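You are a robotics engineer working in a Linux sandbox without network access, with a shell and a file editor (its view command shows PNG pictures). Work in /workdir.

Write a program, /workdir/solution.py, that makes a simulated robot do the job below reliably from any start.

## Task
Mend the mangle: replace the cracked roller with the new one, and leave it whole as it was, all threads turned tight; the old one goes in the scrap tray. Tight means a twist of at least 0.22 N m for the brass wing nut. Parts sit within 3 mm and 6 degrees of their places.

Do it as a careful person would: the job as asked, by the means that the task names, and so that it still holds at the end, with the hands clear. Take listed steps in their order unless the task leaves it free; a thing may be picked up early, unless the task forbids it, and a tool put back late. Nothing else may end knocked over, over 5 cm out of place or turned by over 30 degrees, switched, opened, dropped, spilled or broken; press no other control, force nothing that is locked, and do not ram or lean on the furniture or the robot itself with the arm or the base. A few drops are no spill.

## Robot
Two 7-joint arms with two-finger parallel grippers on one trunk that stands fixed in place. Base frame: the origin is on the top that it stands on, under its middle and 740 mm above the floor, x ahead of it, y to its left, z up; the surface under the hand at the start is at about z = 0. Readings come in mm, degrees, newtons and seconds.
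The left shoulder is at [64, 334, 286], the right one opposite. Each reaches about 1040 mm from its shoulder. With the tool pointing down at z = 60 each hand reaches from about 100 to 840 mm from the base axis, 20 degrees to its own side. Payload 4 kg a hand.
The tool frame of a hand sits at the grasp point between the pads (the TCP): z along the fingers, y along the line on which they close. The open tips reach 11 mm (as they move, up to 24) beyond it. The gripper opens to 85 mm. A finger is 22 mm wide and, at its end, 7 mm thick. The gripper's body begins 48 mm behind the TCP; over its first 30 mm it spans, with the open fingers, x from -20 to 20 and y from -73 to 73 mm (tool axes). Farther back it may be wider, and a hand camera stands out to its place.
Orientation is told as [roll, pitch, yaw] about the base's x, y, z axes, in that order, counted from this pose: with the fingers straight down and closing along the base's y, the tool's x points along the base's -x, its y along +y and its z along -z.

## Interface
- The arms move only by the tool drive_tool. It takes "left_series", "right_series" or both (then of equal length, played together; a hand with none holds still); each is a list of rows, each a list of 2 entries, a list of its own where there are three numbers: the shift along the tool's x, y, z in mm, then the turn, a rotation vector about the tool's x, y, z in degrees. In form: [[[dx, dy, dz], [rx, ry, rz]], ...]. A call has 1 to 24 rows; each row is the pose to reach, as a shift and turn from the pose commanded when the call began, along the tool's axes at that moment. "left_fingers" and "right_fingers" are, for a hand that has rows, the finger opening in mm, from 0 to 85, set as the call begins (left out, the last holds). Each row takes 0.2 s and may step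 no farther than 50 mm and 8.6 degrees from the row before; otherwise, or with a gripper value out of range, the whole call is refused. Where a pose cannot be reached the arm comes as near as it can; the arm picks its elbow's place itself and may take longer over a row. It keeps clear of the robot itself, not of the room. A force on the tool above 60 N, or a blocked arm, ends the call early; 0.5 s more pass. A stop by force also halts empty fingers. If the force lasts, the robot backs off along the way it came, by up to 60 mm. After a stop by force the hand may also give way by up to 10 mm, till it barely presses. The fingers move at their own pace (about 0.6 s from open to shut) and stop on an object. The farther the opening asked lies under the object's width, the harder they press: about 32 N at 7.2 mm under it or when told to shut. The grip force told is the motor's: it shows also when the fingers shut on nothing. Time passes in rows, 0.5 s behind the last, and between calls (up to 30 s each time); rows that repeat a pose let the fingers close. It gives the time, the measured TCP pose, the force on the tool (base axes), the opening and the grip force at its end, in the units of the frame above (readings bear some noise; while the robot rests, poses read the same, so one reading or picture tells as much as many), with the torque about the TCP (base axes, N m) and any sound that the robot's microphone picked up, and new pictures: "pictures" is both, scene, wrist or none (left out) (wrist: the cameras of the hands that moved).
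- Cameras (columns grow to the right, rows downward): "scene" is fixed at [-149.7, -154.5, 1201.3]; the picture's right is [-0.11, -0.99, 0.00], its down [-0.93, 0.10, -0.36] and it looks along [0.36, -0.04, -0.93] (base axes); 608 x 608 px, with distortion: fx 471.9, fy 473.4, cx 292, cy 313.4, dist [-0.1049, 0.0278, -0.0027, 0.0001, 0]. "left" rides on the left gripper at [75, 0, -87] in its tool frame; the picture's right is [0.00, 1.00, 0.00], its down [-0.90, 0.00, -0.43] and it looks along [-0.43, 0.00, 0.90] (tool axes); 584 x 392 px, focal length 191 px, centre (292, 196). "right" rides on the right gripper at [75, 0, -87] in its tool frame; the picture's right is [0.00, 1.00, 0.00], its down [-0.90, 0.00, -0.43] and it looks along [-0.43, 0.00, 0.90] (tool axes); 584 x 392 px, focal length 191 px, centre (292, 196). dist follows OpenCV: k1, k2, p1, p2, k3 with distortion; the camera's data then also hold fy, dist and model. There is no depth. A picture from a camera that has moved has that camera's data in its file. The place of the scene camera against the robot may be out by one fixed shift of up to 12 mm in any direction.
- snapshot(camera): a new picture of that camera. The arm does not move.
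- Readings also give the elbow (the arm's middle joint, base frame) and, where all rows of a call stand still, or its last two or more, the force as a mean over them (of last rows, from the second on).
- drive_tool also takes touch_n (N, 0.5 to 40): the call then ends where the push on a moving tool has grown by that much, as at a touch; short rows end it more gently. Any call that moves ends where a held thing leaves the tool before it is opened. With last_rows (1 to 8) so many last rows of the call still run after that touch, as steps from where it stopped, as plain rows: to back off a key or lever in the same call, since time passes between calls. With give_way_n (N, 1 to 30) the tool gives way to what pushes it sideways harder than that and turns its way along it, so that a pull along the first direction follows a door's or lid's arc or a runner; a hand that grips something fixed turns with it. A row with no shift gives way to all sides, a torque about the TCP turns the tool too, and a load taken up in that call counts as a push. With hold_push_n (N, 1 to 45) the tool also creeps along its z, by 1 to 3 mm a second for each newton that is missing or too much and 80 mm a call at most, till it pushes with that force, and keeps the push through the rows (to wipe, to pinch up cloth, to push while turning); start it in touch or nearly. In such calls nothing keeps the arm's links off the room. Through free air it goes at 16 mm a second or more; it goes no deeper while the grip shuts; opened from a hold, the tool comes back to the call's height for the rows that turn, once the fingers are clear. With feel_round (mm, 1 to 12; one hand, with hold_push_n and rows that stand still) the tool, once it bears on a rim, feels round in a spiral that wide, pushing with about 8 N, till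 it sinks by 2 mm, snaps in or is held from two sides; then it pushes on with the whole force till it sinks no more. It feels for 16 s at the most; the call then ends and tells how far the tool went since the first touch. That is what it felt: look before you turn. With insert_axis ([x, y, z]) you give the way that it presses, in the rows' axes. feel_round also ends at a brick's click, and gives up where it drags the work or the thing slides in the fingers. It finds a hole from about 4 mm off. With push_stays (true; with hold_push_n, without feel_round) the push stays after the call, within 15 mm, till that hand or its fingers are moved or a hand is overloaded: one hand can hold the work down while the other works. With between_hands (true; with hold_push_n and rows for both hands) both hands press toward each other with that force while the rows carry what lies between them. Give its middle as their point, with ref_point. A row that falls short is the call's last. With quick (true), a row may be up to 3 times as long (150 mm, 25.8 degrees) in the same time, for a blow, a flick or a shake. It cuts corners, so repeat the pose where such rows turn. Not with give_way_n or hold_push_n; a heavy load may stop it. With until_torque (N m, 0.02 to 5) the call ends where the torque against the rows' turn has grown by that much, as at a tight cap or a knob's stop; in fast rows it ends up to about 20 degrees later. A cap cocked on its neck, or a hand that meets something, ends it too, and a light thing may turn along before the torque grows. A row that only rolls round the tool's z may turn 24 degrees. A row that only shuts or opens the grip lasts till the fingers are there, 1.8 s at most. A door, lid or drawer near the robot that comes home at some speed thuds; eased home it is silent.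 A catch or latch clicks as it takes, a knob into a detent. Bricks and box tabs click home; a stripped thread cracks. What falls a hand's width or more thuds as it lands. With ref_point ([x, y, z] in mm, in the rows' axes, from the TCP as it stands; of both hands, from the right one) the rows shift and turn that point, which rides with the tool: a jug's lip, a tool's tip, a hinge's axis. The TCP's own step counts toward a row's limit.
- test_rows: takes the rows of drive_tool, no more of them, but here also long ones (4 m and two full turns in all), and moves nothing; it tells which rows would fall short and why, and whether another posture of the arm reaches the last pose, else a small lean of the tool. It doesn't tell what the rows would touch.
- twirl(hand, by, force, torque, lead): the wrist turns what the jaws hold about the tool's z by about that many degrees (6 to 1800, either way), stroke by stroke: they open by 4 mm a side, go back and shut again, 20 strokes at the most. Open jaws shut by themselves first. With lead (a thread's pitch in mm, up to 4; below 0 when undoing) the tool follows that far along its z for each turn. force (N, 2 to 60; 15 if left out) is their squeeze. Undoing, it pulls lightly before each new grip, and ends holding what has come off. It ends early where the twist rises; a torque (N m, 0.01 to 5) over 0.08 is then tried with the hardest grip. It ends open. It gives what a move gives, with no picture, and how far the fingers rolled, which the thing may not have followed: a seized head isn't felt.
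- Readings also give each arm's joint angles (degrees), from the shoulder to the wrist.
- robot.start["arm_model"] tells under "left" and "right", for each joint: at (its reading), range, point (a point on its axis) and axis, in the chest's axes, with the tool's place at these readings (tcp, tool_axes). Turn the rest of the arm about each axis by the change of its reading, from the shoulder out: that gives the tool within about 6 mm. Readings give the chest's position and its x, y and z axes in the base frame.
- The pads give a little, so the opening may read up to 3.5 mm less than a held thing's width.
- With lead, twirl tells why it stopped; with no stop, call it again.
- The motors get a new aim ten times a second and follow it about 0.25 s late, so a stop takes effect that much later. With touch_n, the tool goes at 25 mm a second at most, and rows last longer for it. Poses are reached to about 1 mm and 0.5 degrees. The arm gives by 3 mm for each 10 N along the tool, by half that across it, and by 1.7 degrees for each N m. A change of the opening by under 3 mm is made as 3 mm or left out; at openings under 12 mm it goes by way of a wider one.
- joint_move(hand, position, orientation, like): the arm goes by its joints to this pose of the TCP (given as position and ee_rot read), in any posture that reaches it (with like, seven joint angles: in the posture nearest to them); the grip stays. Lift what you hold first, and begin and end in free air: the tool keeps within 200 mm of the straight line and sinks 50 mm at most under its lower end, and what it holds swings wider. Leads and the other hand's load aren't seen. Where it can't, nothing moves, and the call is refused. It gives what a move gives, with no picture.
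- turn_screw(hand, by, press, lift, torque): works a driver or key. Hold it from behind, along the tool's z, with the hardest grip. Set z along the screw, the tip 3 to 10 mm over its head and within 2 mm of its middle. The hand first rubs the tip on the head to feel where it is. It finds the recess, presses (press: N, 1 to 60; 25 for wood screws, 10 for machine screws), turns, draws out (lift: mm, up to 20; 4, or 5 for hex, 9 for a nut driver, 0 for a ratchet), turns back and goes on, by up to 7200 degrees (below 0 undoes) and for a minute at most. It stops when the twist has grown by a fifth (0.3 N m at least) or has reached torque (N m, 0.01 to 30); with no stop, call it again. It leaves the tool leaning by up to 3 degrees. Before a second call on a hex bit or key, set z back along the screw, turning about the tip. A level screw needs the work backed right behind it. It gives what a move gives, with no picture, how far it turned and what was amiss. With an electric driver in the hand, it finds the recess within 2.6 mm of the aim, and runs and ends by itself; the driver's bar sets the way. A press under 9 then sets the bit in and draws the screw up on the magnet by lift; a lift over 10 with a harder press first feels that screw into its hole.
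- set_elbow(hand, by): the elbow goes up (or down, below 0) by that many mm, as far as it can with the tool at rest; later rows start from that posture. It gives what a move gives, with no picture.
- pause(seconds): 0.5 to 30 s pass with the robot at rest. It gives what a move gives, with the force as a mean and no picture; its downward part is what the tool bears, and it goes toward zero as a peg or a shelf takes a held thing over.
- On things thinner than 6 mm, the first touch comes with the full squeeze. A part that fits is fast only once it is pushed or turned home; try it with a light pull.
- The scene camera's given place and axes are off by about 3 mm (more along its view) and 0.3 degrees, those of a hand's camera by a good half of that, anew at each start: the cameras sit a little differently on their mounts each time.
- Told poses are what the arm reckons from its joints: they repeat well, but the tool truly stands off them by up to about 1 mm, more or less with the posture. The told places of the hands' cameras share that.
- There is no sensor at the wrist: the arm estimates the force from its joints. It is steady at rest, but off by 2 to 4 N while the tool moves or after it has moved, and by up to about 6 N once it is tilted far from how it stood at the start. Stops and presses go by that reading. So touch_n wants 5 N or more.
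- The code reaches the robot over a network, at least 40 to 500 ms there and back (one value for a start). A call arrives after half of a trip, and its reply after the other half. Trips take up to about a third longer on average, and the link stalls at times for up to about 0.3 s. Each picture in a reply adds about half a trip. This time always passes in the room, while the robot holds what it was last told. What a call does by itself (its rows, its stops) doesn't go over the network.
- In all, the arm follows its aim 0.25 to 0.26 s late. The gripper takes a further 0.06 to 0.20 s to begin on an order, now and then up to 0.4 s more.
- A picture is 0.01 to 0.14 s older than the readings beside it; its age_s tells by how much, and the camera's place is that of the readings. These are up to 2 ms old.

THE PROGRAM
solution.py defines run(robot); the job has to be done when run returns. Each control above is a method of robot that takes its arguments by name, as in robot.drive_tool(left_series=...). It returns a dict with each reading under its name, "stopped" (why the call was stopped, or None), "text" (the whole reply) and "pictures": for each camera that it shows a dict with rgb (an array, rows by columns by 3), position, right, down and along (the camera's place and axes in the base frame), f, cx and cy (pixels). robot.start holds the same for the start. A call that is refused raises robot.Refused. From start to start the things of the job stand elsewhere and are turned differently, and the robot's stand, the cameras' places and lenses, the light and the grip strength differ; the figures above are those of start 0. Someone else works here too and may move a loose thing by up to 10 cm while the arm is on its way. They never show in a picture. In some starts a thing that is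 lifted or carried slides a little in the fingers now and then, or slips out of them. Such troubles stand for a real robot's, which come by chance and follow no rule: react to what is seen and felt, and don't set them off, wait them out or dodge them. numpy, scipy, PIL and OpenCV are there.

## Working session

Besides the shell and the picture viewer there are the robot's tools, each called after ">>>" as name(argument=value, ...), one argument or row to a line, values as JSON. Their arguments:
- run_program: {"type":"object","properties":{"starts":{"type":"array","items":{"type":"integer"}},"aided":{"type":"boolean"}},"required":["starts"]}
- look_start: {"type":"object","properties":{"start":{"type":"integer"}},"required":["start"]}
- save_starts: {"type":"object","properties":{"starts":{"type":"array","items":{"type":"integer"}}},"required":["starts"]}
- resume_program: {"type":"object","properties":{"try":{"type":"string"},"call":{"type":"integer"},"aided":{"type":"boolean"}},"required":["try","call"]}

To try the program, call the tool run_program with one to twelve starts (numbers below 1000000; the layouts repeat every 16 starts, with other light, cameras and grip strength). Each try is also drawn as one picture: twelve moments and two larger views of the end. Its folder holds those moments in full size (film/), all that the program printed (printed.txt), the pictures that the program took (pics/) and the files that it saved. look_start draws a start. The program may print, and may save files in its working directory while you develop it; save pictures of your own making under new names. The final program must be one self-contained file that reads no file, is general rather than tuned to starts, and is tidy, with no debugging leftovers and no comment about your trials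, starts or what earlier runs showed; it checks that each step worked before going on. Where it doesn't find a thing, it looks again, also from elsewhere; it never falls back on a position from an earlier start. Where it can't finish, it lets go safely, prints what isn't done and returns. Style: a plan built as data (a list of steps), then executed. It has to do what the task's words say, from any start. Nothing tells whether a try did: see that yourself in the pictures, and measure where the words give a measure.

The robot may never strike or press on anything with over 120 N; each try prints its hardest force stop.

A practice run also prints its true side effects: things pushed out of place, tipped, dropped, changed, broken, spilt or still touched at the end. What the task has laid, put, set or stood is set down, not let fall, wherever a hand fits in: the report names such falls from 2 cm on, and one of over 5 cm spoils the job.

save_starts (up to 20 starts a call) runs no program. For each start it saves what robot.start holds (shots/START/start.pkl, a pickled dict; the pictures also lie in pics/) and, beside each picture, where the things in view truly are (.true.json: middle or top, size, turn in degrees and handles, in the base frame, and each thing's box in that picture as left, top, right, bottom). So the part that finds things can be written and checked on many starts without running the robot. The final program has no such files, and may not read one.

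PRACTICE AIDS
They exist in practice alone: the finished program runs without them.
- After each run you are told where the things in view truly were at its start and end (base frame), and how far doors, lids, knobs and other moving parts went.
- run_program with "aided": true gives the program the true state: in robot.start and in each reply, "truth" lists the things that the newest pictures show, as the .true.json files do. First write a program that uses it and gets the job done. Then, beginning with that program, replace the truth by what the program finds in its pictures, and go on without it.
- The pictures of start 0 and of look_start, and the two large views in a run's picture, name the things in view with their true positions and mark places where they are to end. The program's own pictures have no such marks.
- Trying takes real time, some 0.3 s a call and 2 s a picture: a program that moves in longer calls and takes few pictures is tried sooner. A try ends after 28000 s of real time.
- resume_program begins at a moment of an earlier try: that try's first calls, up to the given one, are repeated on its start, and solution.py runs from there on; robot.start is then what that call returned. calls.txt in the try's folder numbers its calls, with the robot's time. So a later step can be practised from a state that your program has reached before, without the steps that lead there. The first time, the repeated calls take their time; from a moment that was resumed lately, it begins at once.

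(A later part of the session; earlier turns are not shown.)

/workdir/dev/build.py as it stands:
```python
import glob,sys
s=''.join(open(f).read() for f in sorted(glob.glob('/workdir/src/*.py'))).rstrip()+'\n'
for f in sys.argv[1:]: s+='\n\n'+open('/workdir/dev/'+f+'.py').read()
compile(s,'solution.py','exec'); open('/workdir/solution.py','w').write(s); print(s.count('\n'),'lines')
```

```bash
cd /workdir && cat src/g_grips.py
```

```text
# ---------------------------------------------------------------- choosing grips and ways

@dataclass
class Hold:
    """A part in a hand: its pose in the tool frame, and the opening of the fingers on it and round it."""
    arm: Arm
    part: Thing
    inside: np.ndarray
    width: int
    opening: int

    @property
    def firm(self):
        return abs(self.arm.opening - self.width) < 3.5

    def shut(self):
        self.arm.fingers(0)
        if not self.firm:
            raise Setback(f"the fingers shut to {self.arm.opening:.0f} mm, not {self.width} mm")

    def check(self):
        if not self.firm:
            raise Setback("it has slipped out of the fingers")


ROOMY, TIGHT = 12.0, 1.0
TRAVEL_FLOOR = 40.0
STROKE_END = 90.0


def cheapest(options, further):
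    """Nearly the best of some (cost, option) pairs; `further` completes an option and tells what that adds."""
    best, feasible = (np.inf, None), 0
    for cost, option in sorted(options, key=lambda pair: pair[0]):
        if cost >= best[0] - 0.1 * feasible:
            break
        extra, whole = further(option)
        feasible += np.isfinite(extra)
        if cost + extra < best[0]:
            best = cost + extra, whole
    return best


class Planner:
    """Works out how the hands can look at things, take them and carry them, without moving anything."""

    def __init__(self, rig, scene):
        self.rig, self.scene = rig, scene
        self.failures = []

    def gap(self, pose, opening, hold, obstacles, floor=TRAVEL_FLOOR):
        moving = [Body(hand(round(opening)), pose)] + ([hold.part.at(pose @ hold.inside)] if hold else [])
        return self.scene.gap(moving, obstacles, floor)

    def obstacles(self, arm, without=None):
        other = self.rig.other(arm)
        return self.scene.bodies(without) + [Body(MAST, HERE), Body(ARM_ROOM, arm.foot), Body(ARM_BASE, other.foot),
                                             Body(HAND_ROOM, other.parked[-1].pose), *other.parked[:-1]]

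    def roomy(self, arm, pose, margin, hold=None):
        return self.gap(pose, arm.opening, hold, self.obstacles(arm, hold and hold.part)) > margin

    def effort(self, arm, pose):
        """The cost of a pose as such: the arm's strain, the hand's lean, and whether the like has failed before."""
        failed = sum(ramp(norm((pose - where)[:2, 3]), 70, 20) * ramp(apart(pose, where)[1], 25, 5)
                     for who, where in self.failures if who is arm)
        return arm.strain(pose) + angle(pose[:3, 2], -Z) / 20 + 2 * failed

    def crowding(self, hold, pose, least=TIGHT):
        """The cost of the open hand's way down to a part and up again; on a stud it has to swing round, too."""
        arm, part, corners = hold.arm, hold.part, hand(hold.opening).corners
        if np.any(apply(pose, corners)[:, 2] < np.where(corners[:, 2] > 0, -3, 6) + least):
            return np.inf
        poses = [raised(pose, height) for height in (0, 12, 30, 55, 90, 130, 175, 225) if pose[2, 3] + height < 310]
        if self.scene.stud_under(part, pose @ hold.inside):
            radius, bearing, height, roll, *lean = arm.polar(pose)
            if norm(lean) > 5 or abs(roll) > STROKE_END + 15:
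                return np.inf
            poses += [arm.from_polar(radius, bearing, height, share * STROKE_END) for share in (-1, -0.5, 0, 0.5, 1)]
        gap, obstacles = np.inf, self.obstacles(arm, part)
        for step in poses:
            gap = min(gap, self.gap(step, hold.opening, None, obstacles, floor=-ROOMY))
            if gap < least or np.isinf(arm.strain(step)):
                return np.inf
        return max(7 - gap, 0) / 3

    def holds(self, part, lying):
        """Every way to close the fingers on a part that lies so, each with its cost."""
        kind = part.kind
        lying = kind.squared(lying)
        underside = apply(lying, kind.shape.corners)[:, 2].min()
        lying, bottom = raised(lying, max(-underside, 0)), (underside + TIGHT if underside > 3 else 0.3)
        for grip, sign, tilt in itertools.product(kind.grips, (1, -1), range(-50, 51, 10)):
            across = sign * lying[:3, :3] @ grip.axis
            if abs(across[2]) > 0.45:
                continue
            tips = (from_axes(across, unit(across[2] * across - Z), apply(lying, grip.centre))
                    @ shift(grip.ahead, 0, 0) @ turn(Y, tilt))
            lowest = apply(tips, box((-11, 11), (-grip.width / 2 - 7, grip.width / 2 + 7), [0]))[:, 2].min()
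            depth = min(grip.depths[1], (lowest - bottom) / -tips[2, 2])
            if depth < grip.depths[0]:
                continue
            pose = tips @ shift(0, 0, depth - fingertip(grip.width))
            facing = lying if kind.round_about is None else lying @ turn(swing(Y, grip.axis))
            for arm in self.rig.arms:
                cost = grip.cost + self.effort(arm, pose)
                for spare, penalty in ((20, 0), (9, 0.8)):
                    yield cost + penalty, (Hold(arm, part, inverse(pose) @ facing, grip.width, grip.width + spare), pose)

    def landing(self, hold, places, least=TIGHT):
        """The cost and the hand's pose for setting a held part down at the best of some places."""
        outside = inverse(hold.inside)
        options = [(cost + angle(pose[:3, 2], -Z) / 40, pose) for cost, place in places
                   if (pose := place @ outside)[2, 2] < -0.15]

        def further(pose):
            cost = self.effort(hold.arm, pose)
            if np.isfinite(cost) and self.scene.stud_under(hold.part, pose @ hold.inside):
                cost += abs(hold.arm.polar(pose)[3] - STROKE_END) / 20
            return (cost if np.isinf(cost) else cost + self.crowding(hold, pose, least)), pose

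        return cheapest(options, further)

    def pick(self, part, lying, places, busy):
        """The best hold, with the hand's pose, by which a part that lies so can be taken to one of the places."""
        def further(option):
            cost = self.crowding(*option)
            return (cost if np.isinf(cost) else cost + self.landing(option[0], places)[0]), option

        options = [(cost + 0.4 * (hold.arm is not busy), (hold, pose)) for cost, (hold, pose) in self.holds(part, lying)]
        return cheapest(options, further)[1]

    def leads_on(self, stop, pose, place):
        """Whether a part set down in this pose can be taken on to its place, or at least be set more upright."""
        if pose[2, 2] > 0.6:
            pose = turned_in_place(pose, turn(swing(pose[:3, 2], Z)))
        more_upright = [(cost, spot) for cost, spot in stop.poses() if spot[2, 2] > pose[2, 2] + 0.5]
        return any(self.pick(place.part, pose, places, None) for places in (place.poses(), more_upright))

    def route(self, place, busy):
        """A part's next stop, on the bench if no grip leads to its place, with the hold and the hand's pose."""
        part, stop = place.part, Aside(self.scene, place.part)
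        if choice := self.pick(part, part.pose, place.poses(), busy):
            return place, *choice
        for _ in range(8):
            if not (choice := self.pick(part, part.pose, stop.poses(), busy)):
                raise Setback("no grip reaches it")
            landed = self.landing(choice[0], stop.poses())[1] @ choice[0].inside
            if self.leads_on(stop, landed, place):
                stop.spots = [(cost - 3 * np.allclose(spot, landed), spot) for cost, spot in stop.spots]
                break
            stop.spots = [(cost + 3 * ramp(apart(spot, landed)[1], 70, 0), spot) for cost, spot in stop.spots]
        return stop, *choice

    def clear_above(self, pose, opening, hold=None):
        """The lowest pose over this one from which all the way up is roomy."""
        heights, bodies = np.arange(10, max(330 - pose[2, 3], 20), 6)[::-1], self.scene.bodies(hold and hold.part)
        crowded = (height for height in heights if self.gap(raised(pose, height), opening, hold, bodies) < ROOMY + 1)
        return raised(pose, next(crowded, 4) + 6)

    def way(self, arm, goal, opening, hold):
        """The three legs of the lowest clear way to a goal: up, across and down."""
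        ends, obstacles = (arm.aim, goal), self.obstacles(arm, hold and hold.part)
        gaps = [min(self.gap(end, opening, hold, obstacles), ROOMY) for end in ends]

        def clear(poses, needed):
            return (all(np.isfinite(arm.strain(pose, leeway=4)) for pose in poses)
                    and all(self.gap(pose, opening, hold, obstacles) >= needed for pose in poses))

        def overhead(end, gap, height, needed):
            """A roomy pose at that height over an end of the way, or a little aside where something overhangs it."""
            rise = max(height - end[2, 3], 0)
            for aside in [0 * X] + [min(rise / 4, 30) * side[:3, 0] for side in spun(Z, 45)]:
                top = shift(aside + rise * Z) @ end
                if clear([top], needed) and clear(straight(end, top, TRAVEL_PACE), min(gap, needed) - 2):
                    yield top

        for needed in (ROOMY, ROOMY / 3, min(gaps) - 1):
            tops = [None, None]
            for height in np.arange(min(end[2, 3] for end in ends), 500, 20):
                up, over = tops = [next(overhead(end, gap, height, needed), top) for end, gap, top in zip(ends, gaps, tops)]
                for bulge in () if up is None or over is None else (0, 120, -120):
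                    if clear(across := arm.arc(up, over, bulge), needed):
                        return straight(arm.aim, up, TRAVEL_PACE / 2), across, straight(over, goal, TRAVEL_PACE / 2)
        raise Stuck("there is no clear way")

    def viewpoints(self, thing, guess, busy):
        """The arm and two poses from which its camera looks down on a thing from close by."""
        shape = thing.kind.shape
        middle = apply(guess, shape.centre)
        aside, far = 28 + shape.radius / 4, 110 + shape.radius * 0.6
        options = []
        for arm, yaw, ahead, extra in itertools.product(self.rig.arms, range(-180, 180, 30), (20, -5), (0, 40, 90, 150, 220)):
            level = shift(middle) @ turn(Z, heading(arm.aim[:, 1]) - 90 + yaw) @ FINGERS_DOWN
            poses = [level @ shift(-CAMERA_IN_TOOL + [ahead + 15 * side, aside * side, -far - extra]) for side in (-1, 1)]
            lengthwise = 0 if thing.kind.small else abs(level[:3, 0] @ guess[:3, 0])
            options.append((abs(yaw) / 180 + (extra - ahead) / 60 + 3 * lengthwise + (arm is not busy)
                            + max(self.effort(arm, pose) for pose in poses), (arm, poses)))

        def further(option):
            arm, poses = option
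            eyes = [apply(pose, CAMERA_IN_TOOL) for pose in poses]
            blockers = [body for body in self.scene.bodies(thing) if body.shape is not STUD]
            hidden = sum(first_hit(blockers, eye, unit(middle - eye)[None])[0] < norm(middle - eye) - 30 for eye in eyes)
            roomy = all(self.roomy(arm, raised(pose, up), ROOMY + 3) for pose in poses for up in (0, 60, 120))
            return (2 * hidden if roomy else np.inf), option

        return cheapest(options, further)[1]

    def parking(self, arm):
        """A high pose as far out to the arm's own side as the walls allow."""
        poses = [arm.from_polar(200, arm.outward * bearing, 450) for bearing in (70, 45, 20, 0)]
        return next((pose for pose in poses if self.roomy(arm, pose, 25)), poses[-1])


# ---------------------------------------------------------------- places for a part

@dataclass
class Place:
    """Where a part is to go: the poses that will do, a last look before it lands, and the test afterwards."""
    scene: Scene
    part: Thing
    landed: bool = False

    def look_again(self, view):
        pass

    def slack(self):
        """How far above its expected height the part may come to rest."""
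        return 15.0


class Seat(Place):
    correction = HERE

    def poses(self):
        seat = self.correction @ self.scene.mangle @ self.part.seat
        if self.part.kind is NUTS:
            return [(0, raised(seat, THREAD_START - NUT_Z) @ spin) for spin in spun(Z, 15)]
        return [(0, seat @ twin) for twin in ([HERE] if self.part.kind is BARS else self.part.kind.twins)]

    def look_again(self, view):
        if self.part.kind.small:
            self.correction = self.scene.mangle_by_studs(view) @ inverse(self.scene.mangle)

    def slack(self):
        return 2.4 if self.part.kind is NUTS else 7.0

    def reached(self):
        """A nut may look seated and yet be loose, so it also has to have been screwed on to the end."""
        return self.scene.in_seat(self.part) and (self.landed or self.part.kind is not NUTS)


class Aside(Place):
    def spots(self):
        """Bare spots near the part's seat: it had best stand upright, or else lie where there is room to right it."""
        scene, kind = self.scene, self.part.kind
        rooms, cells = scene.room(self.part), scene.cells[::2, ::2].reshape(-1, 3)
        cells = cells[scene.lookup(rooms[0], cells) > 25]
        remote = norm((cells - (scene.mangle @ self.part.seat)[:3, 3])[:, :2]) / 300
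        spots = []
        for rotation in combined(spun(Z, 30), kind.rests + kind.settling):
            lying = kind.lying(turn(Z, heading(scene.mangle[:, 0])) @ rotation)
            outline, lean = cells[:, None] + apply(lying, kind.shape.skin[::12]), angle(lying[:3, 2], Z)
            free, from_tall, from_edge = [scene.lookup(room, outline).min(1) for room in rooms]
            wanted = 2 if lean > 60 else 1
            costs = (remote + lean / 5 + 100 * (free < 15) + wanted * (
                1.5 * ramp(free, 45 * wanted, 15) + 3 * ramp(from_tall, 100 * wanted, 15) + 2 * ramp(from_edge, 140 * wanted, 15)))
            spots += [(costs[at], shift(cells[at]) @ lying)
                      for at in np.argsort(costs).take([0, 2, 6, 12, 22, 40, 70, 120, 200], mode="clip") if free[at] >= 15]
        return spots

    def poses(self):
        least = min((cost for cost, _ in self.spots), default=0)
        return [(cost - least, pose) for cost, pose in self.spots]

    def reached(self):
        return apply(self.part.pose, self.part.kind.shape.corners)[:, 2].min() < 5


class ScrapTray(Place):
    def poses(self):
        tray = self.scene.things["scrap tray"].pose
        return [(0, raised(tray, 4) @ twin @ self.part.kind.lying(HERE)) for twin in spun(Z, 180)]

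    def look_again(self, view):
        tray = self.scene.things["scrap tray"]
        if not self.scene.identify(tray, tray.pose, [view]):
            raise Setback("the scrap tray is no longer there")

    def reached(self):
        inside = apply(inverse(self.scene.things["scrap tray"].pose) @ self.part.pose, ROLLER.corners)
        return np.all(abs(inside) < [150, 50, 56])
```

```bash
cd /workdir && cat src/d_things.py src/f_scene.py
```

```text
# ---------------------------------------------------------------- the kinds of things

Grip = namedtuple("Grip", "centre axis width depths ahead cost", defaults=[0, 0])
Grip.__doc__ = """Where the pads close on a thing, along which of its axes, and how wide it is there.

The fingertips go between the two `depths` past the centre, and `ahead` of it toward the camera."""


@dataclass(eq=False)
class Kind:
    """What one sort of thing looks like and how it can be handled.

    `rests` are the ways it can lie, upright first; from the leans in `settling` it drops upright.
    `twins` are the turns that leave it the same, as does any turn about `round_about`.
    """
    shape: Shape
    colour: str
    probes: np.ndarray
    search_yaws: range
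    rests: list
    twins: list
    grips: list = field(default_factory=list)
    round_about: np.ndarray = None
    settling: list = field(default_factory=list)

    @property
    def small(self):
        return self.shape.radius < 50

    def lying(self, rotation):
        """The pose, so turned, in which it rests on the ground with its middle over the origin."""
        middle = apply(rotation, self.shape.centre)
        return shift(-middle[0], -middle[1], -apply(rotation, self.shape.corners)[:, 2].min()) @ rotation

    def like(self, pose, other):
        """Of the poses that look the same as this one, the one nearest to the other."""
        pose = max((pose @ twin for twin in self.twins), key=lambda twin: (twin * other)[:3, :3].sum())
        if self.round_about is None:
            return pose
        rotation = turn(swing(other[:3, :3] @ self.round_about, pose[:3, :3] @ self.round_about))
        return shift(pose[:3, 3]) @ rotation @ shift(-other[:3, 3]) @ other

    def squared(self, pose):
        """The same pose, with a round thing that lies on its side rolled so that its y is level."""
        if self.round_about is None or abs(pose[2, :3] @ self.round_about) > 0.9:
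            return pose
        level = unit(np.cross(Z, pose[:3, :3] @ self.round_about))
        return turned_in_place(pose, turn(swing(pose[:3, 1], level if level @ pose[:3, 1] > 0 else -level)))


def spun(axis, step, whole=360):
    return [turn(axis, degrees) for degrees in range(0, whole, step)]


def combined(firsts, seconds):
    return [first @ second for first in firsts for second in seconds]


NUTS = Kind(NUT, "yellow", outline_probes(3, 3, 22, 8), range(1),
            [HERE] + [turn(X, 90) @ turn(Z, sag) for sag in (17, -17)], spun(Z, 180),
            [Grip((0, 0, 5.5), apply(turn(Z, flat), Y), 15, (1, 3.2)) for flat in (22.5, -22.5)]
            + [Grip((0, 0, 15), apply(turn(Z, sag), X), 40, (4, 9), 0, 5) for sag in (17, -17)]
            + [Grip((0, 0, 9), Z, 18, (4, 9), 0, 7)],
            settling=[turn(X, lean) for lean in (15, -15, 30, -30)])
SPRINGS = Kind(SPRING, "black", outline_probes(4, 4, 22, 13), range(1),
               [HERE, turn(Y, 90)], combined(spun(X, 180), spun(Z, 30)),
               [Grip((0, 0, 0), side[:3, 1], 21, (0, 5)) for side in spun(Z, 30, 180)], Z)
BLOCKS = Kind(BLOCK, "yellow", outline_probes(7, 7, 32, 15), range(1),
              spun(X, 90) + [turn(Y, 90), turn(Y, -90)], [HERE],
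              [Grip((-9, 0, 11), Y, 32, (1, 6)), Grip((-9, 0, 11), Y, 32, (-2, -0.5), 0, 0.1),
               Grip((-10.7, 0, 11), X, 49, (0, 6), 0, 2), Grip((-11, 0, 11), Z, 22, (0, 6), 0, 2)])
BARS = Kind(BAR, "yellow", outline_probes(145, 6, 28, 12), range(0, 180, 5),
            spun(X, 90, 180), combined(spun(X, 180), spun(Z, 180)),
            [Grip((0, 0, 0), Y, 34, (1, 4.5), ahead, cost) for ahead, cost in ((45, 0), (0, 2), (85, 3))]
            + [Grip((0, 0, 0), Z, 16, (-8, -6))], settling=[turn(X, 50), turn(X, -50)])
NEW_ROLLERS = Kind(ROLLER, "white", outline_probes(85, 10, 28, 25), range(0, 180, 6), [HERE], spun(Z, 180),
                   [Grip((0, 0, 0), apply(turn(X, lean), Y), 45, (5, 10), ahead, abs(ahead - 8) / 20)
                    for lean in (0, 12, -12, 24, -24) for ahead in (8, 25, 42, -8, -25, -42)], X)
OLD_ROLLERS = replace(NEW_ROLLERS, colour="yellow")
TRAYS = Kind(TRAY, "red", outline_probes(135, 35, 35, 14), range(0, 180, 10), [HERE], spun(Z, 180))
RESTS = Kind(ROLLER_REST, "yellow", outline_probes(60, 55, 30, 5), range(0, 180, 10), [HERE], spun(Z, 180))


@dataclass(eq=False)
class Thing:
    """A loose thing: where it is thought to be, and where it belongs in the mangle's frame."""
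    name: str
    kind: Kind
    seat: np.ndarray = None
    pose: np.ndarray = None

    def at(self, pose):
        return Body(self.kind.shape, pose, self.kind.colour)


# ---------------------------------------------------------------- recognising things

Sighting = namedtuple("Sighting", "quality pose")
CONVINCING, PLAIN = 0.33, 0.6


def sight(kind, pose, views, others, free, doubt, axes=HERE):
    """Fit a thing to the pictures; the quality counts both its edges and its colour."""
    fitted = fit([Body(kind.shape, HERE, kind.colour)], pose, views, others, free, doubt, axes)
    core, coloured = apply(fitted.pose, kind.shape.core), []
    for view in views:
        coloured += list(view.shows(kind.colour, core)[view.sees(core, others) & ~view.glares(core)].clip(0, 1))
    return Sighting(fitted.support * ramp((sum(coloured) + 0.5) / (len(coloured) + 1), 0.15, 0.65), fitted.pose)


def best_first(sightings):
    return sorted(sightings, key=lambda sighting: -sighting.quality)


def best_of(sightings):
    return best_first([*sightings, Sighting(0.0, None)])[0]


def sharpen(kind, pose, views, others):
    """The closest fit from a rough pose; a thing is taken to stand higher, or to lean, only if that is plainly better."""
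    best = sight(kind, pose, views, others, SLIDING, 4)
    for free in (LEVEL, FREE) if kind.grips else ():
        freer = sight(kind, sight(kind, best.pose, views, others, free, 7).pose, views, others, free, 3)
        moved = norm(apply(kind.like(freer.pose, best.pose) - best.pose, kind.shape.corners)).max()
        if freer.quality > best.quality + (0.05 if moved > 5 else 0.15):
            best = freer
    return best._replace(quality=best.quality * credible(kind.shape, best.pose, views, others))


def credible(shape, pose, views, others):
    """From 0 to 1: a thing cannot lie inside something else, nor be recognised where it is hidden."""
    core, solid = apply(pose, shape.core), [body for body in others if body.shape is not STUD]
    buried = np.mean(np.minimum(distance(solid, core), core[:, 2]) < -2)
    shown = np.mean([first_hit(solid, view.eye, unit(core - view.eye)) > norm(core - view.eye) for view in views])
    return ramp(buried, 0.6, 0.1) * ramp(shown, 0.15, 0.5)


def recognise(kind, spot, views, others):
    """Try each way in which a thing may lie at a spot; the answer is the likeliest few."""
    rests = combined(spun(Z, 30), kind.rests) if kind.small else kind.rests
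    return best_first(sight(kind, spot @ kind.lying(rest), views, others, SLIDING, 8 if kind.small else 10)
                      for rest in rests)[:5]


# ---------------------------------------------------------------- what is known of the bench

CELL = 10.0
LEDGES = (40, 126, 148, 194)
WHOLE_BENCH = np.array([300.0, 0.0, 0.0]), (400, 950)


class Scene:
    """The mangle, the loose things, the clutter, the bare parts of the bench and its edges."""

    def __init__(self, trunk):
        self.trunk = trunk
        ends = {"plain end": shift(STUD_X, 0, 0), "crank end": turn(Z, 180) @ shift(STUD_X, 0, 0)}
        things = [Thing("pressure bar", BARS, shift(0, 0, BAR_Z)), Thing("scrap tray", TRAYS), Thing("roller rest", RESTS),
                  Thing("cracked roller", OLD_ROLLERS, shift(0, 0, ROLLER_Z)),
                  Thing("new roller", NEW_ROLLERS, shift(0, 0, ROLLER_Z))]
        for name, kind, height in (("wing nut", NUTS, NUT_Z), ("spring", SPRINGS, SPRING_Z), ("block", BLOCKS, BLOCK_Z)):
            things += [Thing(f"{name}, {end}", kind, raised(stud, height)) for end, stud in ends.items()]
        self.things = {thing.name: thing for thing in things}
        self.frame = [Body(FRAME, HERE, "green"), Body(CROSS_BEAM, HERE, "green"), Body(LOWER_ROLLER, HERE, "white"),
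                      Body(CRANK, HERE, "black")] + [Body(STUD, stud) for stud in ends.values()]
        self.mangle, self.clutter, self.walls = None, [], np.zeros((0, 3))
        self.cells = grid(np.arange(-250, 950, CELL), np.arange(-1150, 1150, CELL), [0.0])[:, :, 0]
        self.top = self.bare = np.ones(self.cells.shape[:2], bool)

    def bodies(self, without=None):
        fixed = [body._replace(pose=self.mangle @ body.pose) for body in self.frame if self.mangle is not None]
        return fixed + self.clutter + [thing.at(thing.pose) for thing in self.things.values()
                                       if thing is not without and thing.pose is not None]

    def in_seat(self, part):
        seat = self.mangle @ part.seat
        length, degrees = apart(part.kind.like(part.pose, seat), seat)
        lean = angle(part.pose[:3, 2], Z) if part.kind is NUTS else degrees
        return length < (2.4 if part.kind.shape is ROLLER else 3.5) and lean < 7

    def stud_under(self, part, pose):
        """The stud that a nut in this pose sits on, if any."""
        for stud in self.bodies():
            offset = (pose - stud.pose)[:3, 3]
            if part.kind is NUTS and stud.shape is STUD and norm(offset[:2]) < 4 and offset[2] > BAR_Z and pose[2, 2] > 0.9:
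                return stud
        return None

    def ground(self, point, without):
        """The point below this one where something would come to rest."""
        return point - min(first_hit(self.bodies(without), point, -Z[None])[0], point[2]) * Z

    def find_mangle(self, views):
        parts = [thing for thing in self.things.values() if thing.seat is not None and thing.kind is not NEW_ROLLERS]
        whole = self.frame + [part.at(part.seat) for part in parts]
        places = search(outline_probes(155, 50, 25, 6), "green", views, [], *WHOLE_BENCH, 8, range(0, 180, 6), 3)
        fits = [fit(whole, place @ end, views, [], SLIDING, 15) for _, place in places for end in spun(Z, 180)]
        best = max(fits, key=lambda fitted: fitted.support, default=None)
        if best is None or best.support < CONVINCING:
            return False
        self.mangle = best.pose
        for part in parts:
            part.pose = self.mangle @ part.seat
        return True

    def mangle_by_studs(self, view):
        """Where the mangle is by the studs in a close picture."""
        studs = [body for body in self.frame if body.shape is STUD]
        fitted = fit(studs, self.mangle, [view], [body for body in self.bodies() if body.shape is not STUD], ACROSS, 2)
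        return fitted.pose if fitted.support > CONVINCING else self.mangle

    def find_leaflet(self, views):
        probes = apply(PAGE, outline_probes(170, 100, 85, 0)).round()
        places = search(probes, "printed", views, self.bodies(), *WHOLE_BENCH, 12, range(0, 360, 8), 3)
        fits = [fit([Body(LEAFLET, HERE, "white")], place, views, self.bodies(), SLIDING, 30)
                for score, place in places if score > max(0.3, 0.8 * places[0][0])]
        if fits:
            self.clutter.append(Body(LEAFLET_STAND, max(fits, key=lambda fitted: fitted.support).pose, "white"))

    def spots(self, thing, views, middle, reach, count):
        """The places, best first, where the pictures show a patch of a thing's size and colour."""
        kind, others = thing.kind, self.bodies(thing)
        areas = [(middle * [1, 1, 0], reach)]
        if kind.small:
            areas += [(self.mangle[:3, 3] + level * Z, (170, 170)) for level in LEDGES]
        found = []
        for centre, half in areas:
            cell = 3 if kind.small and max(half) < 350 else 5
            for score, spot in search(kind.probes, kind.colour, views, others, centre, half, cell, kind.search_yaws, count):
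                step = self.ground(spot[:3, 3] + 12 * Z, thing)[2] - centre[2]
                if abs(step) < 11:
                    found.append(Sighting(score, raised(spot, step)))
        return best_first(found)[:count]

    def candidates(self, thing, views, middle, reach, count):
        """The spots where a thing may be, best first, each with the likeliest ways for it to lie there."""
        found = [(score, recognise(thing.kind, spot, views, self.bodies(thing)))
                 for score, spot in self.spots(thing, views, middle, reach, count)]
        found.sort(key=lambda pair: -pair[0] - pair[1][0].quality)
        return [[sighting.pose for sighting in sightings] for _, sightings in found]

    def identify(self, thing, guess, views):
        """Find a thing in close pictures, where it is guessed to be or near there."""
        kind, others = thing.kind, self.bodies(thing)
        spins = spun(Z, 30, 180) if kind is NUTS else [HERE]
        best = best_of(sharpen(kind, guess @ spin, views, others) for spin in spins)
        if best.quality < PLAIN:
            seats = [] if thing.seat is None else [self.mangle @ thing.seat @ spin for spin in spins]
            nearby = self.candidates(thing, views, guess[:3, 3], (130, 130), 2)
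            other = best_of(sharpen(kind, pose, views, others) for pose in itertools.chain(seats, *nearby))
            if other.quality > best.quality + (0.1 if best.quality >= CONVINCING else 0):
                best = other
        if best.quality >= CONVINCING:
            thing.pose = kind.like(best.pose, guess)
        return best.quality >= CONVINCING

    def vote(self, colour, views, without=None):
        """For each cell of the bench, the share of the views of it in which it has that colour."""
        points, agreed, asked = self.cells.reshape(-1, 3), 0.0, 0.02
        for view in views:
            weight = view.sees(points, self.bodies(without)) * unit(points - view.eye)[:, 2] ** 2
            agreed, asked = agreed + weight * view.shows(colour, points), asked + weight
        return (agreed / asked).reshape(self.bare.shape)

    def footprints(self, bodies):
        covered = np.zeros(self.bare.shape, np.uint8)
        for shape, pose, _ in bodies:
            corners = (apply(pose, shape.corners) - self.cells[0, 0])[:, 1::-1] / CELL
            cv2.fillConvexPoly(covered, cv2.convexHull(corners.round().astype(np.int32)), 1)
        return covered > 0

    def bench_edge(self, facing, views, covered):
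        """The first long straight line on the bench top, going from the mangle along the x of `facing`."""
        reaches = np.arange(280, 1000, 4.0)
        points = apply(facing, grid(reaches, np.arange(-300, 301, 20), [0.0])[:, :, 0])
        agreed, asked = 0.0, 3.0
        for view in views:
            shown = view.sees(points.reshape(-1, 3), self.bodies()).reshape(points.shape[:2])
            weight = (shown & ~self.lookup(covered, points)) * unit(points - view.eye)[..., 2] ** 2
            weight, tones = np.minimum(weight[4:], weight[:-4]), sample(view.tones, view.project(points)[0])
            agreed = agreed + (weight * ramp(contrast(tones[4:] - tones[:-4]), 0.04, 0.15)).sum(1)
            asked = asked + weight.sum(1)
        reach = reaches[3 + np.argmax(agreed / asked >= 0.8 * (agreed / asked).max())]
        return [*facing[:2, 0], -reach - facing[:2, 0] @ facing[:2, 3]]

    def map_bench(self, views):
        """Find the bench's edges, where it is bare, and what else stands on it."""
        covered = ndimage.binary_dilation(self.footprints(self.bodies() + self.trunk), iterations=4)
        edges = np.array([self.bench_edge(self.mangle @ side, views, covered) for side in spun(Z, 90)])
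        self.walls = edges[edges[:, 0] > -0.7]
        self.top = (self.cells[..., :2] @ edges[:, :2].T + edges[:, 2]).max(-1) < -CELL
        self.bare = self.top & (self.vote("bench", views) > 0.6)
        strange = ndimage.binary_opening((self.vote("gaudy", views) > 0.6) & self.top & ~covered, np.ones((3, 3)))
        lumps, count = ndimage.label(strange)
        for lump in range(1, count + 1):
            foot = self.cells[ndimage.binary_dilation(lumps == lump)]
            self.clutter.append(Body(Shape([np.vstack([foot, foot + 110 * Z])]), HERE, "yellow"))

    def room(self, without):
        """For each cell, how far it is from what is not bare bench, from tall things and from the bench's edges."""
        bodies = self.bodies(without) + self.trunk
        tall = [body for body in bodies if apply(body.pose, body.shape.corners)[:, 2].max() > 60]
        return [CELL * ndimage.distance_transform_edt(free)
                for free in (self.bare & ~self.footprints(bodies), ~self.footprints(tall), self.top)]

    def lookup(self, values, points):
        index = np.round((points - self.cells[0, 0])[..., :2] / CELL).astype(int).clip(0, np.array(values.shape) - 1)
        return values[index[..., 0], index[..., 1]]

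    def gap(self, bodies, obstacles, floor):
        """The least distance from the bodies to the obstacles, the floor and any wall along the bench's edges."""
        points = np.vstack([apply(body.pose, body.shape.skin) for body in bodies])
        studs = np.vstack([apply(stud.pose, STUD.skin[::3]) for stud in obstacles if stud.shape is STUD])
        return min(distance(obstacles, points).min(), distance(bodies, studs).min(), points[:, 2].min() - floor,
                   -(points[:, :2] @ self.walls[:, :2].T + self.walls[:, 2]).max())
```

```bash
cd /workdir && cat src/a_geometry.py src/b_models.py
```

```text
"""Mend the mangle: take it apart, exchange the cracked roller and build it up again.

Every part is a small solid model. Its pose is found by fitting the model's edges to the hand
cameras' pictures, and each grip is chosen by testing the hand's model against everything known.
Lengths are in mm, angles in degrees, and poses are 4 x 4 matrices in the base frame.
"""
import contextlib
import functools
import itertools
from collections import namedtuple
from dataclasses import dataclass, field, replace

import cv2
import numpy as np
from scipy import ndimage
from scipy.spatial import ConvexHull
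from scipy.spatial.transform import Rotation

cv2.setNumThreads(1)

# ---------------------------------------------------------------- poses

X, Y, Z = np.eye(3)
HERE = np.eye(4)


def shift(*offset):
    pose = np.eye(4)
    pose[:3, 3] = np.ravel(offset)
    return pose


def turn(axis, degrees=1.0):
    pose = np.eye(4)
    pose[:3, :3] = cv2.Rodrigues(np.radians(degrees) * np.asarray(axis, float))[0]
    return pose


def turned_in_place(pose, rotation):
    return shift(pose[:3, 3]) @ rotation @ shift(-pose[:3, 3]) @ pose


def from_axes(y_axis, z_axis, origin):
    pose = shift(origin)
    pose[:3, :3] = np.column_stack([np.cross(y_axis, z_axis), y_axis, z_axis])
    return pose


def inverse(pose):
    return np.linalg.inv(pose)


def apply(pose, points):
    return np.asarray(points) @ pose[:3, :3].T + pose[:3, 3]


def norm(vectors):
    return np.linalg.norm(vectors, axis=-1)


def unit(vectors):
    return vectors / np.maximum(norm(vectors), 1e-9)[..., None]


def angle(a, b):
    return np.degrees(np.arccos(np.clip(unit(a) @ unit(b), -1, 1)))


def swing(a, b):
    """The rotation vector of the shortest turn from one direction to another."""
    axis = np.cross(a, b)
    if norm(axis) < 1e-6:
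        axis = np.cross(a, X if abs(a[0]) < 0.9 else Y)
    return unit(axis) * angle(a, b)


def heading(vector):
    return np.degrees(np.arctan2(vector[1], vector[0]))


def wrap(degrees):
    return (degrees + 180) % 360 - 180


def rotation_vector(pose):
    return Rotation.from_matrix(pose[:3, :3]).as_rotvec(degrees=True)


def apart(a, b):
    """The distance and the angle between two poses."""
    return norm(a[:3, 3] - b[:3, 3]), norm(rotation_vector(inverse(a) @ b))


def ramp(values, zero, one):
    return np.clip((values - zero) / (one - zero), 0, 1)


def grid(*ranges):
    return np.stack(np.meshgrid(*ranges, indexing="ij"), -1)


# ---------------------------------------------------------------- solid models

def box(xs, ys, zs):
    return np.array(list(itertools.product(xs, ys, zs)), float)


def circle(centre, axis, radius, sides):
    spokes = np.linspace(0, 2 * np.pi, sides, endpoint=False)
    flat = radius * np.column_stack([np.cos(spokes), np.sin(spokes), 0 * spokes])
    return apply(shift(centre) @ turn(swing(Z, np.asarray(axis, float))), flat)


def rod(start, end, radius, sides=24):
    axis = np.subtract(end, start)
    return np.vstack([circle(start, axis, radius, sides), circle(end, axis, radius, sides)])


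def rim(centre, normal, radius):
    """The mouth of a hole, as a line drawn on a face."""
    points = circle(centre, normal, radius * 1.01, 20)
    return np.vstack([points, points[:1]]), normal


class Shape:
    """A union of convex solids, each given by its corners, with lines drawn on its faces."""

    def __init__(self, solids, lines=(), spacing=8.0):
        self.hulls = [ConvexHull(corners) for corners in solids]
        self.lines, self.spacing = lines, spacing
        self.corners = np.vstack(solids)
        self.core = np.vstack([share * solid + (1 - share) * solid.mean(0) for solid in solids for share in (0.55, 0.75)])
        self.planes = [np.unique(hull.equations.round(5) + 0.0, axis=0) for hull in self.hulls]
        self.lows = np.array([corners.min(0) for corners in solids])
        self.highs = np.array([corners.max(0) for corners in solids])
        self.centre = (self.corners.min(0) + self.corners.max(0)) / 2
        self.radius = norm(self.corners - self.centre).max()

    def edges(self):
        """Points on the edges: place, direction, and the normals of the two faces that meet there."""
        pieces = [(a, b, normal, normal) for line, normal in self.lines for a, b in zip(line, line[1:])]
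        for hull in self.hulls:
            for face, neighbours in enumerate(hull.neighbors):
                for opposite, other in enumerate(neighbours):
                    normals = hull.equations[[face, other], :3]
                    if other > face and normals[0] @ normals[1] < 0.9999:
                        pieces.append((*hull.points[np.delete(hull.simplices[face], opposite)], *normals))
        samples = []
        for a, b, first, second in pieces:
            along = np.subtract(b, a, dtype=float)
            count = max(1, round(norm(along) / self.spacing))
            samples += [(a + along * (i + 0.5) / count, unit(along), first, second) for i in range(count)]
        samples = np.array(samples)
        outside = samples[:, 0] + 0.3 * unit(samples[:, 2] + samples[:, 3])
        return samples[self.distance(outside) > 0].transpose(1, 0, 2)

    def skin(self):
        """Points spread over the whole surface, the corners among them."""
        spread = []
        for hull in self.hulls:
            for a, b, c in hull.points[hull.simplices]:
                steps = np.linspace(0, 1, int(max(norm(b - a), norm(c - a)) / self.spacing) + 2)
                weights = grid(steps, steps).reshape(-1, 2)
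                spread.append(a + weights[weights.sum(1) < 1.001] @ [b - a, c - a])
        spread = np.vstack(spread)
        _, thinned = np.unique(np.floor(spread / self.spacing), axis=0, return_index=True)
        return np.vstack([self.corners, spread[thinned]])

    def distance(self, points, far=30.0):
        """How far points lie outside the shape (negative inside), counted up to `far`."""
        least = np.full(len(points), far)
        for planes, low, high in zip(self.planes, self.lows, self.highs):
            near = np.flatnonzero(((points > low - far) & (points < high + far)).all(1))
            if len(near):
                least[near] = np.minimum(least[near], (points[near] @ planes[:, :3].T + planes[:, 3]).max(1))
        return least

    def first_hit(self, eye, rays):
        """How far each unit ray from the eye runs before it meets the shape."""
        first = np.full(len(rays), np.inf)
        middles = (self.lows + self.highs) / 2 - eye
        beyond = norm(middles) ** 2 - norm(self.highs - self.lows) ** 2 / 4
        aimed = (rays @ middles.T > np.sqrt(np.maximum(beyond, 0))) | (beyond < 0)
        for solid in np.flatnonzero(aimed.any(0)):
            which, planes = np.flatnonzero(aimed[:, solid]), self.planes[solid]
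            slope = rays[which] @ planes[:, :3].T + 1e-12
            run = -(planes[:, :3] @ eye + planes[:, 3]) / slope
            enter, leave = np.where(slope < 0, run, 0).max(1), np.where(slope > 0, run, np.inf).min(1)
            first[which] = np.minimum(first[which], np.where(enter < leave, enter, np.inf))
        return first


Body = namedtuple("Body", "shape pose colour", defaults=[None])


def distance(bodies, points, far=30.0):
    least = np.full(len(points), far)
    middle = points.mean(0)
    spread = norm(points - middle).max() + far
    for shape, pose, _ in bodies:
        if norm(apply(pose, shape.centre) - middle) < spread + shape.radius:
            least = np.minimum(least, shape.distance(apply(inverse(pose), points), far))
    return least


def first_hit(bodies, eye, rays):
    first = np.full(len(rays), np.inf)
    for shape, pose, _ in bodies:
        first = np.minimum(first, shape.first_hit((eye - pose[:3, 3]) @ pose[:3, :3], rays @ pose[:3, :3]))
    return first


# ---------------------------------------------------------------- the robot's body

FINGERS_DOWN = np.diag([-1.0, 1.0, -1.0, 1.0])
CAMERA_IN_TOOL = np.array([75.0, 0.0, -87.4])
UPPER_ARM, FOREARM, WRIST_TO_TCP = 421.0, 314.0, 309.0
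PAD_LENGTH = 37.5

OPEN_PADS = Shape([side * np.vstack([box([10.9], (43.7, 49.1), (-26, 11)), box([-10.9], (42.6, 49.1), (-26, 11))])
                   for side in ([1, 1, 1], [1, -1, 1])], spacing=1.5)
ARM_BASE = Shape([rod((0, 0, 0), (0, 0, 235), 48, 12), rod((0, 0, 235), (0, 0, 335), 66, 12)])
ARM_ROOM = Shape([rod((0, 0, 0), (0, 0, 520), 50, 12)])
HAND_ROOM = Shape([rod((0, 0, 70), (0, 0, -380), 130, 12)])
ARM_LINKS = [Shape([rod((0, 0, -45), (0, 0, length + 45), 58, 8)]) for length in (UPPER_ARM, FOREARM)]
MAST = Shape([rod((0, 0, 0), (0, 0, 75), 48, 12), box((-130, 65), (-34, 34), (70, 130)),
              rod((-25, 0, 128), (-171, 0, 727), 32, 8), rod((-171, 0, 727), (-171, 0, 900), 34, 8),
              box((-200, -75), (-70, 70), (800, 950))])


def fingertip(opening):
    """How far the fingertips reach beyond the TCP."""
    return np.interp(opening, [0, 16, 32, 45, 60, 72, 85], [24.1, 24.1, 23.1, 21.5, 18.6, 15.3, 10.7])


@functools.cache
def hand(opening):
    """The gripper with its camera and the wrist, in the tool frame."""
    tip, gap = fingertip(opening), opening / 2
    knee, knee_z = np.interp(opening, [0, 56], [63, 69]), np.interp(opening, [0, 85], [-64, -88])
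    solids = [np.vstack([box((-19, 19), (-30, 30), [-48]), box((-36, 36), (-36, 36), (-80, -135))]),
              rod((0, 0, -135), (0, 0, -265), 46, 12), rod((0, 0, -265), (0, 0, -WRIST_TO_TCP - 45), 60, 12),
              box((40, 82), (-46, 46), (-175, -140)), box((62, 100), (-16, 16), (-125, -95))]
    for side in ([1, 1, 1], [1, -1, 1]):
        joint = box((-14, 14), (gap + 2, gap + 32), [tip - 50])
        solids += [side * box((-11, 11), (gap, gap + 7), (tip - PAD_LENGTH, tip)),
                   side * box((-8, 8), (gap + 7, gap + 13), (tip - 40, tip - 8)),
                   side * np.vstack([joint, box((-13, 13), (gap + 2, gap + 15), [tip - 37])]),
                   side * np.vstack([joint, box((-19, 19), (8, knee), (knee_z - 7, knee_z))])]
    return Shape(solids, spacing=9.0)


# ---------------------------------------------------------------- the mangle

STUD_X, STUD_TOP = 141.0, 206.0
ROLLER_Z, BLOCK_Z, SPRING_Z, BAR_Z, NUT_Z = 125.5, 126.0, 163.0, 186.0, 194.0
THREAD_START, PITCH = 201.6, 1.25

FRAME = Shape([box((-165, 165), (-60, 60), (0, 6)), box((105, 155), (-30, 30), (6, 126)),
               box((-155, -105), (-30, 30), (6, 126))], spacing=5.0)
CROSS_BEAM = Shape([box((-105, 105), (-19, 19), (6, 40))])
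LOWER_ROLLER = Shape([rod((-99, 0, 80), (99, 0, 80), 22.5, 36)], spacing=5.0)
CRANK = Shape([rod((-155, 0, 80), (-180, 0, 80), 22, 12), box((-182, -165), (-12, 12), (12, 80)),
               rod((-180, 0, 25), (-246, 0, 25), 13, 12)])
STUD = Shape([np.vstack([rod((0, 0, BLOCK_Z), (0, 0, STUD_TOP - 2), 4), circle((0, 0, STUD_TOP), Z, 3, 24)])],
             spacing=3.0)

WING = [(7.5, 1.5), (12, 3), (19, 9.5), (20.3, 15), (18.7, 19.3), (16, 21), (11.6, 19), (7, 11)]
NUT = Shape([rod((0, 0, 0), (0, 0, 11), 8)]
            + [np.array([(side * x, y, z) for x, z in WING for y in (-1.9, 1.9)]) for side in (1, -1)],
            [rim((0, 0, 11), Z, 4.2), rim((0, 0, 0), -Z, 4.2)], spacing=2.0)
SPRING = Shape([rod((0, 0, -15), (0, 0, 15), 10.5)],
               [rim((0, 0, 15), Z, 5), rim((0, 0, -15), -Z, 5)], spacing=2.5)
BLOCK = Shape([box((-35, 13.6), (-16, 16), (0, 22))],
              [rim((0, 0, 22), Z, 5.5), rim((0, 0, 0), -Z, 5.5),
               ([(-35, -8, 0), (-35, -8, 7), (-35, 8, 7), (-35, 8, 0)], -X),
               ([(-35, -8, 0), (-14, -8, 0), (-14, 8, 0), (-35, 8, 0)], -Z)], spacing=3.0)
BAR = Shape([box((-160, 160), (-17, 17), (-8, 8))],
            [rim((x, 0, 8 * up), up * Z, 5) for x in (STUD_X, -STUD_X) for up in (1, -1)], spacing=4.0)
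ROLLER = Shape([rod((-99, 0, 0), (99, 0, 0), 22.5, 36), rod((-124, 0, 0), (124, 0, 0), 5.7)], spacing=4.0)
TRAY = Shape([box((-150, 150), (-50, 50), (0, 4))]
             + [box((-150, 150), (side * 47, side * 50), (0, 28)) for side in (1, -1)]
             + [box((side * 147, side * 150), (-50, 50), (0, 28)) for side in (1, -1)])
ROLLER_REST = Shape([box((-75, 75), (-70, 70), (0, 5))])
PAGE = shift(0, 0, 6) @ turn(X, 60) @ shift(0, 148.5, 0)
LEAFLET = Shape([apply(PAGE, box((-210, 210), (-148.5, 148.5), (-2, 0)))], spacing=12.0)
LEAFLET_STAND = Shape([np.vstack([apply(PAGE, box((-218, 218), (-156, 156), [8])), box((-218, 218), [200], (0, 10))])])
```

```bash
cd /workdir && ls runs | tail -20 && cat runs/019*/printed.txt | cut -c1-220 | tail -40; cat dev/mkres.py; cat dev/ev.sh
```

```text
014_start6
014_start7
014_start8
014_start9
015_start15
016_start8
017_start8
018_start16
018_start17
018_start18
018_start19
018_start21
018_start22
018_start23
018_start24
018_start25
018_start26
018_start28
018_start29
019_start25
The mangle is mended.
"""python dev/mkres.py RUN STEP LAST [PIC|-] [extra dev modules]: builds solution.py to be resumed at that step (or picture)."""
import sys,pickle,base64,zlib,subprocess,re
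run,step,last=sys.argv[1],int(sys.argv[2]),int(sys.argv[3])
d=pickle.load(open(f'/workdir/runs/{run}/step{step}.pkl','rb'))
if len(sys.argv)>4 and sys.argv[4]!='-':
    p=pickle.load(open(f'/workdir/runs/{run}/{sys.argv[4]}.pkl','rb')); d.update(p['state']); d['arm']=p['side']
    d['call']=int(re.search(r'#(\d+) PIC '+sys.argv[4],open(f'/workdir/runs/{run}/log.txt').read())[1])
b=base64.b64encode(zlib.compress(pickle.dumps(d))).decode()
open('/workdir/dev/res.py','w').write(f'''import base64, zlib
_D = _pk.loads(zlib.decompress(base64.b64decode("{b}")))
_wrap(Job, '__init__', lambda r, c, j, robot: _restore(j, _D))
PLAN = PLAN[{step}:{last+1}]
''')
subprocess.run(['python','/workdir/dev/build.py','hook','spy','res',*sys.argv[5:]]); print('resume at call',d['call'])
#!/bin/bash
# ev.sh RUN FIRSTSTEP [LASTSTEP]: the event lines of some steps
awk "/^STEP $2 /{f=1} /^STEP $((${3:-$2}+1)) /{f=0} f" /workdir/runs/$1/log.txt | grep -v "^  #" | sed -E 's/ +/ /g; s/\[ /[/g; s/ \]/]/g; s/True //; s/TRUE //; s/, (p|c)[a-z]+ end/ \1/; s/Setback //; s/; the commanded.*//' | cut -c1-140
```

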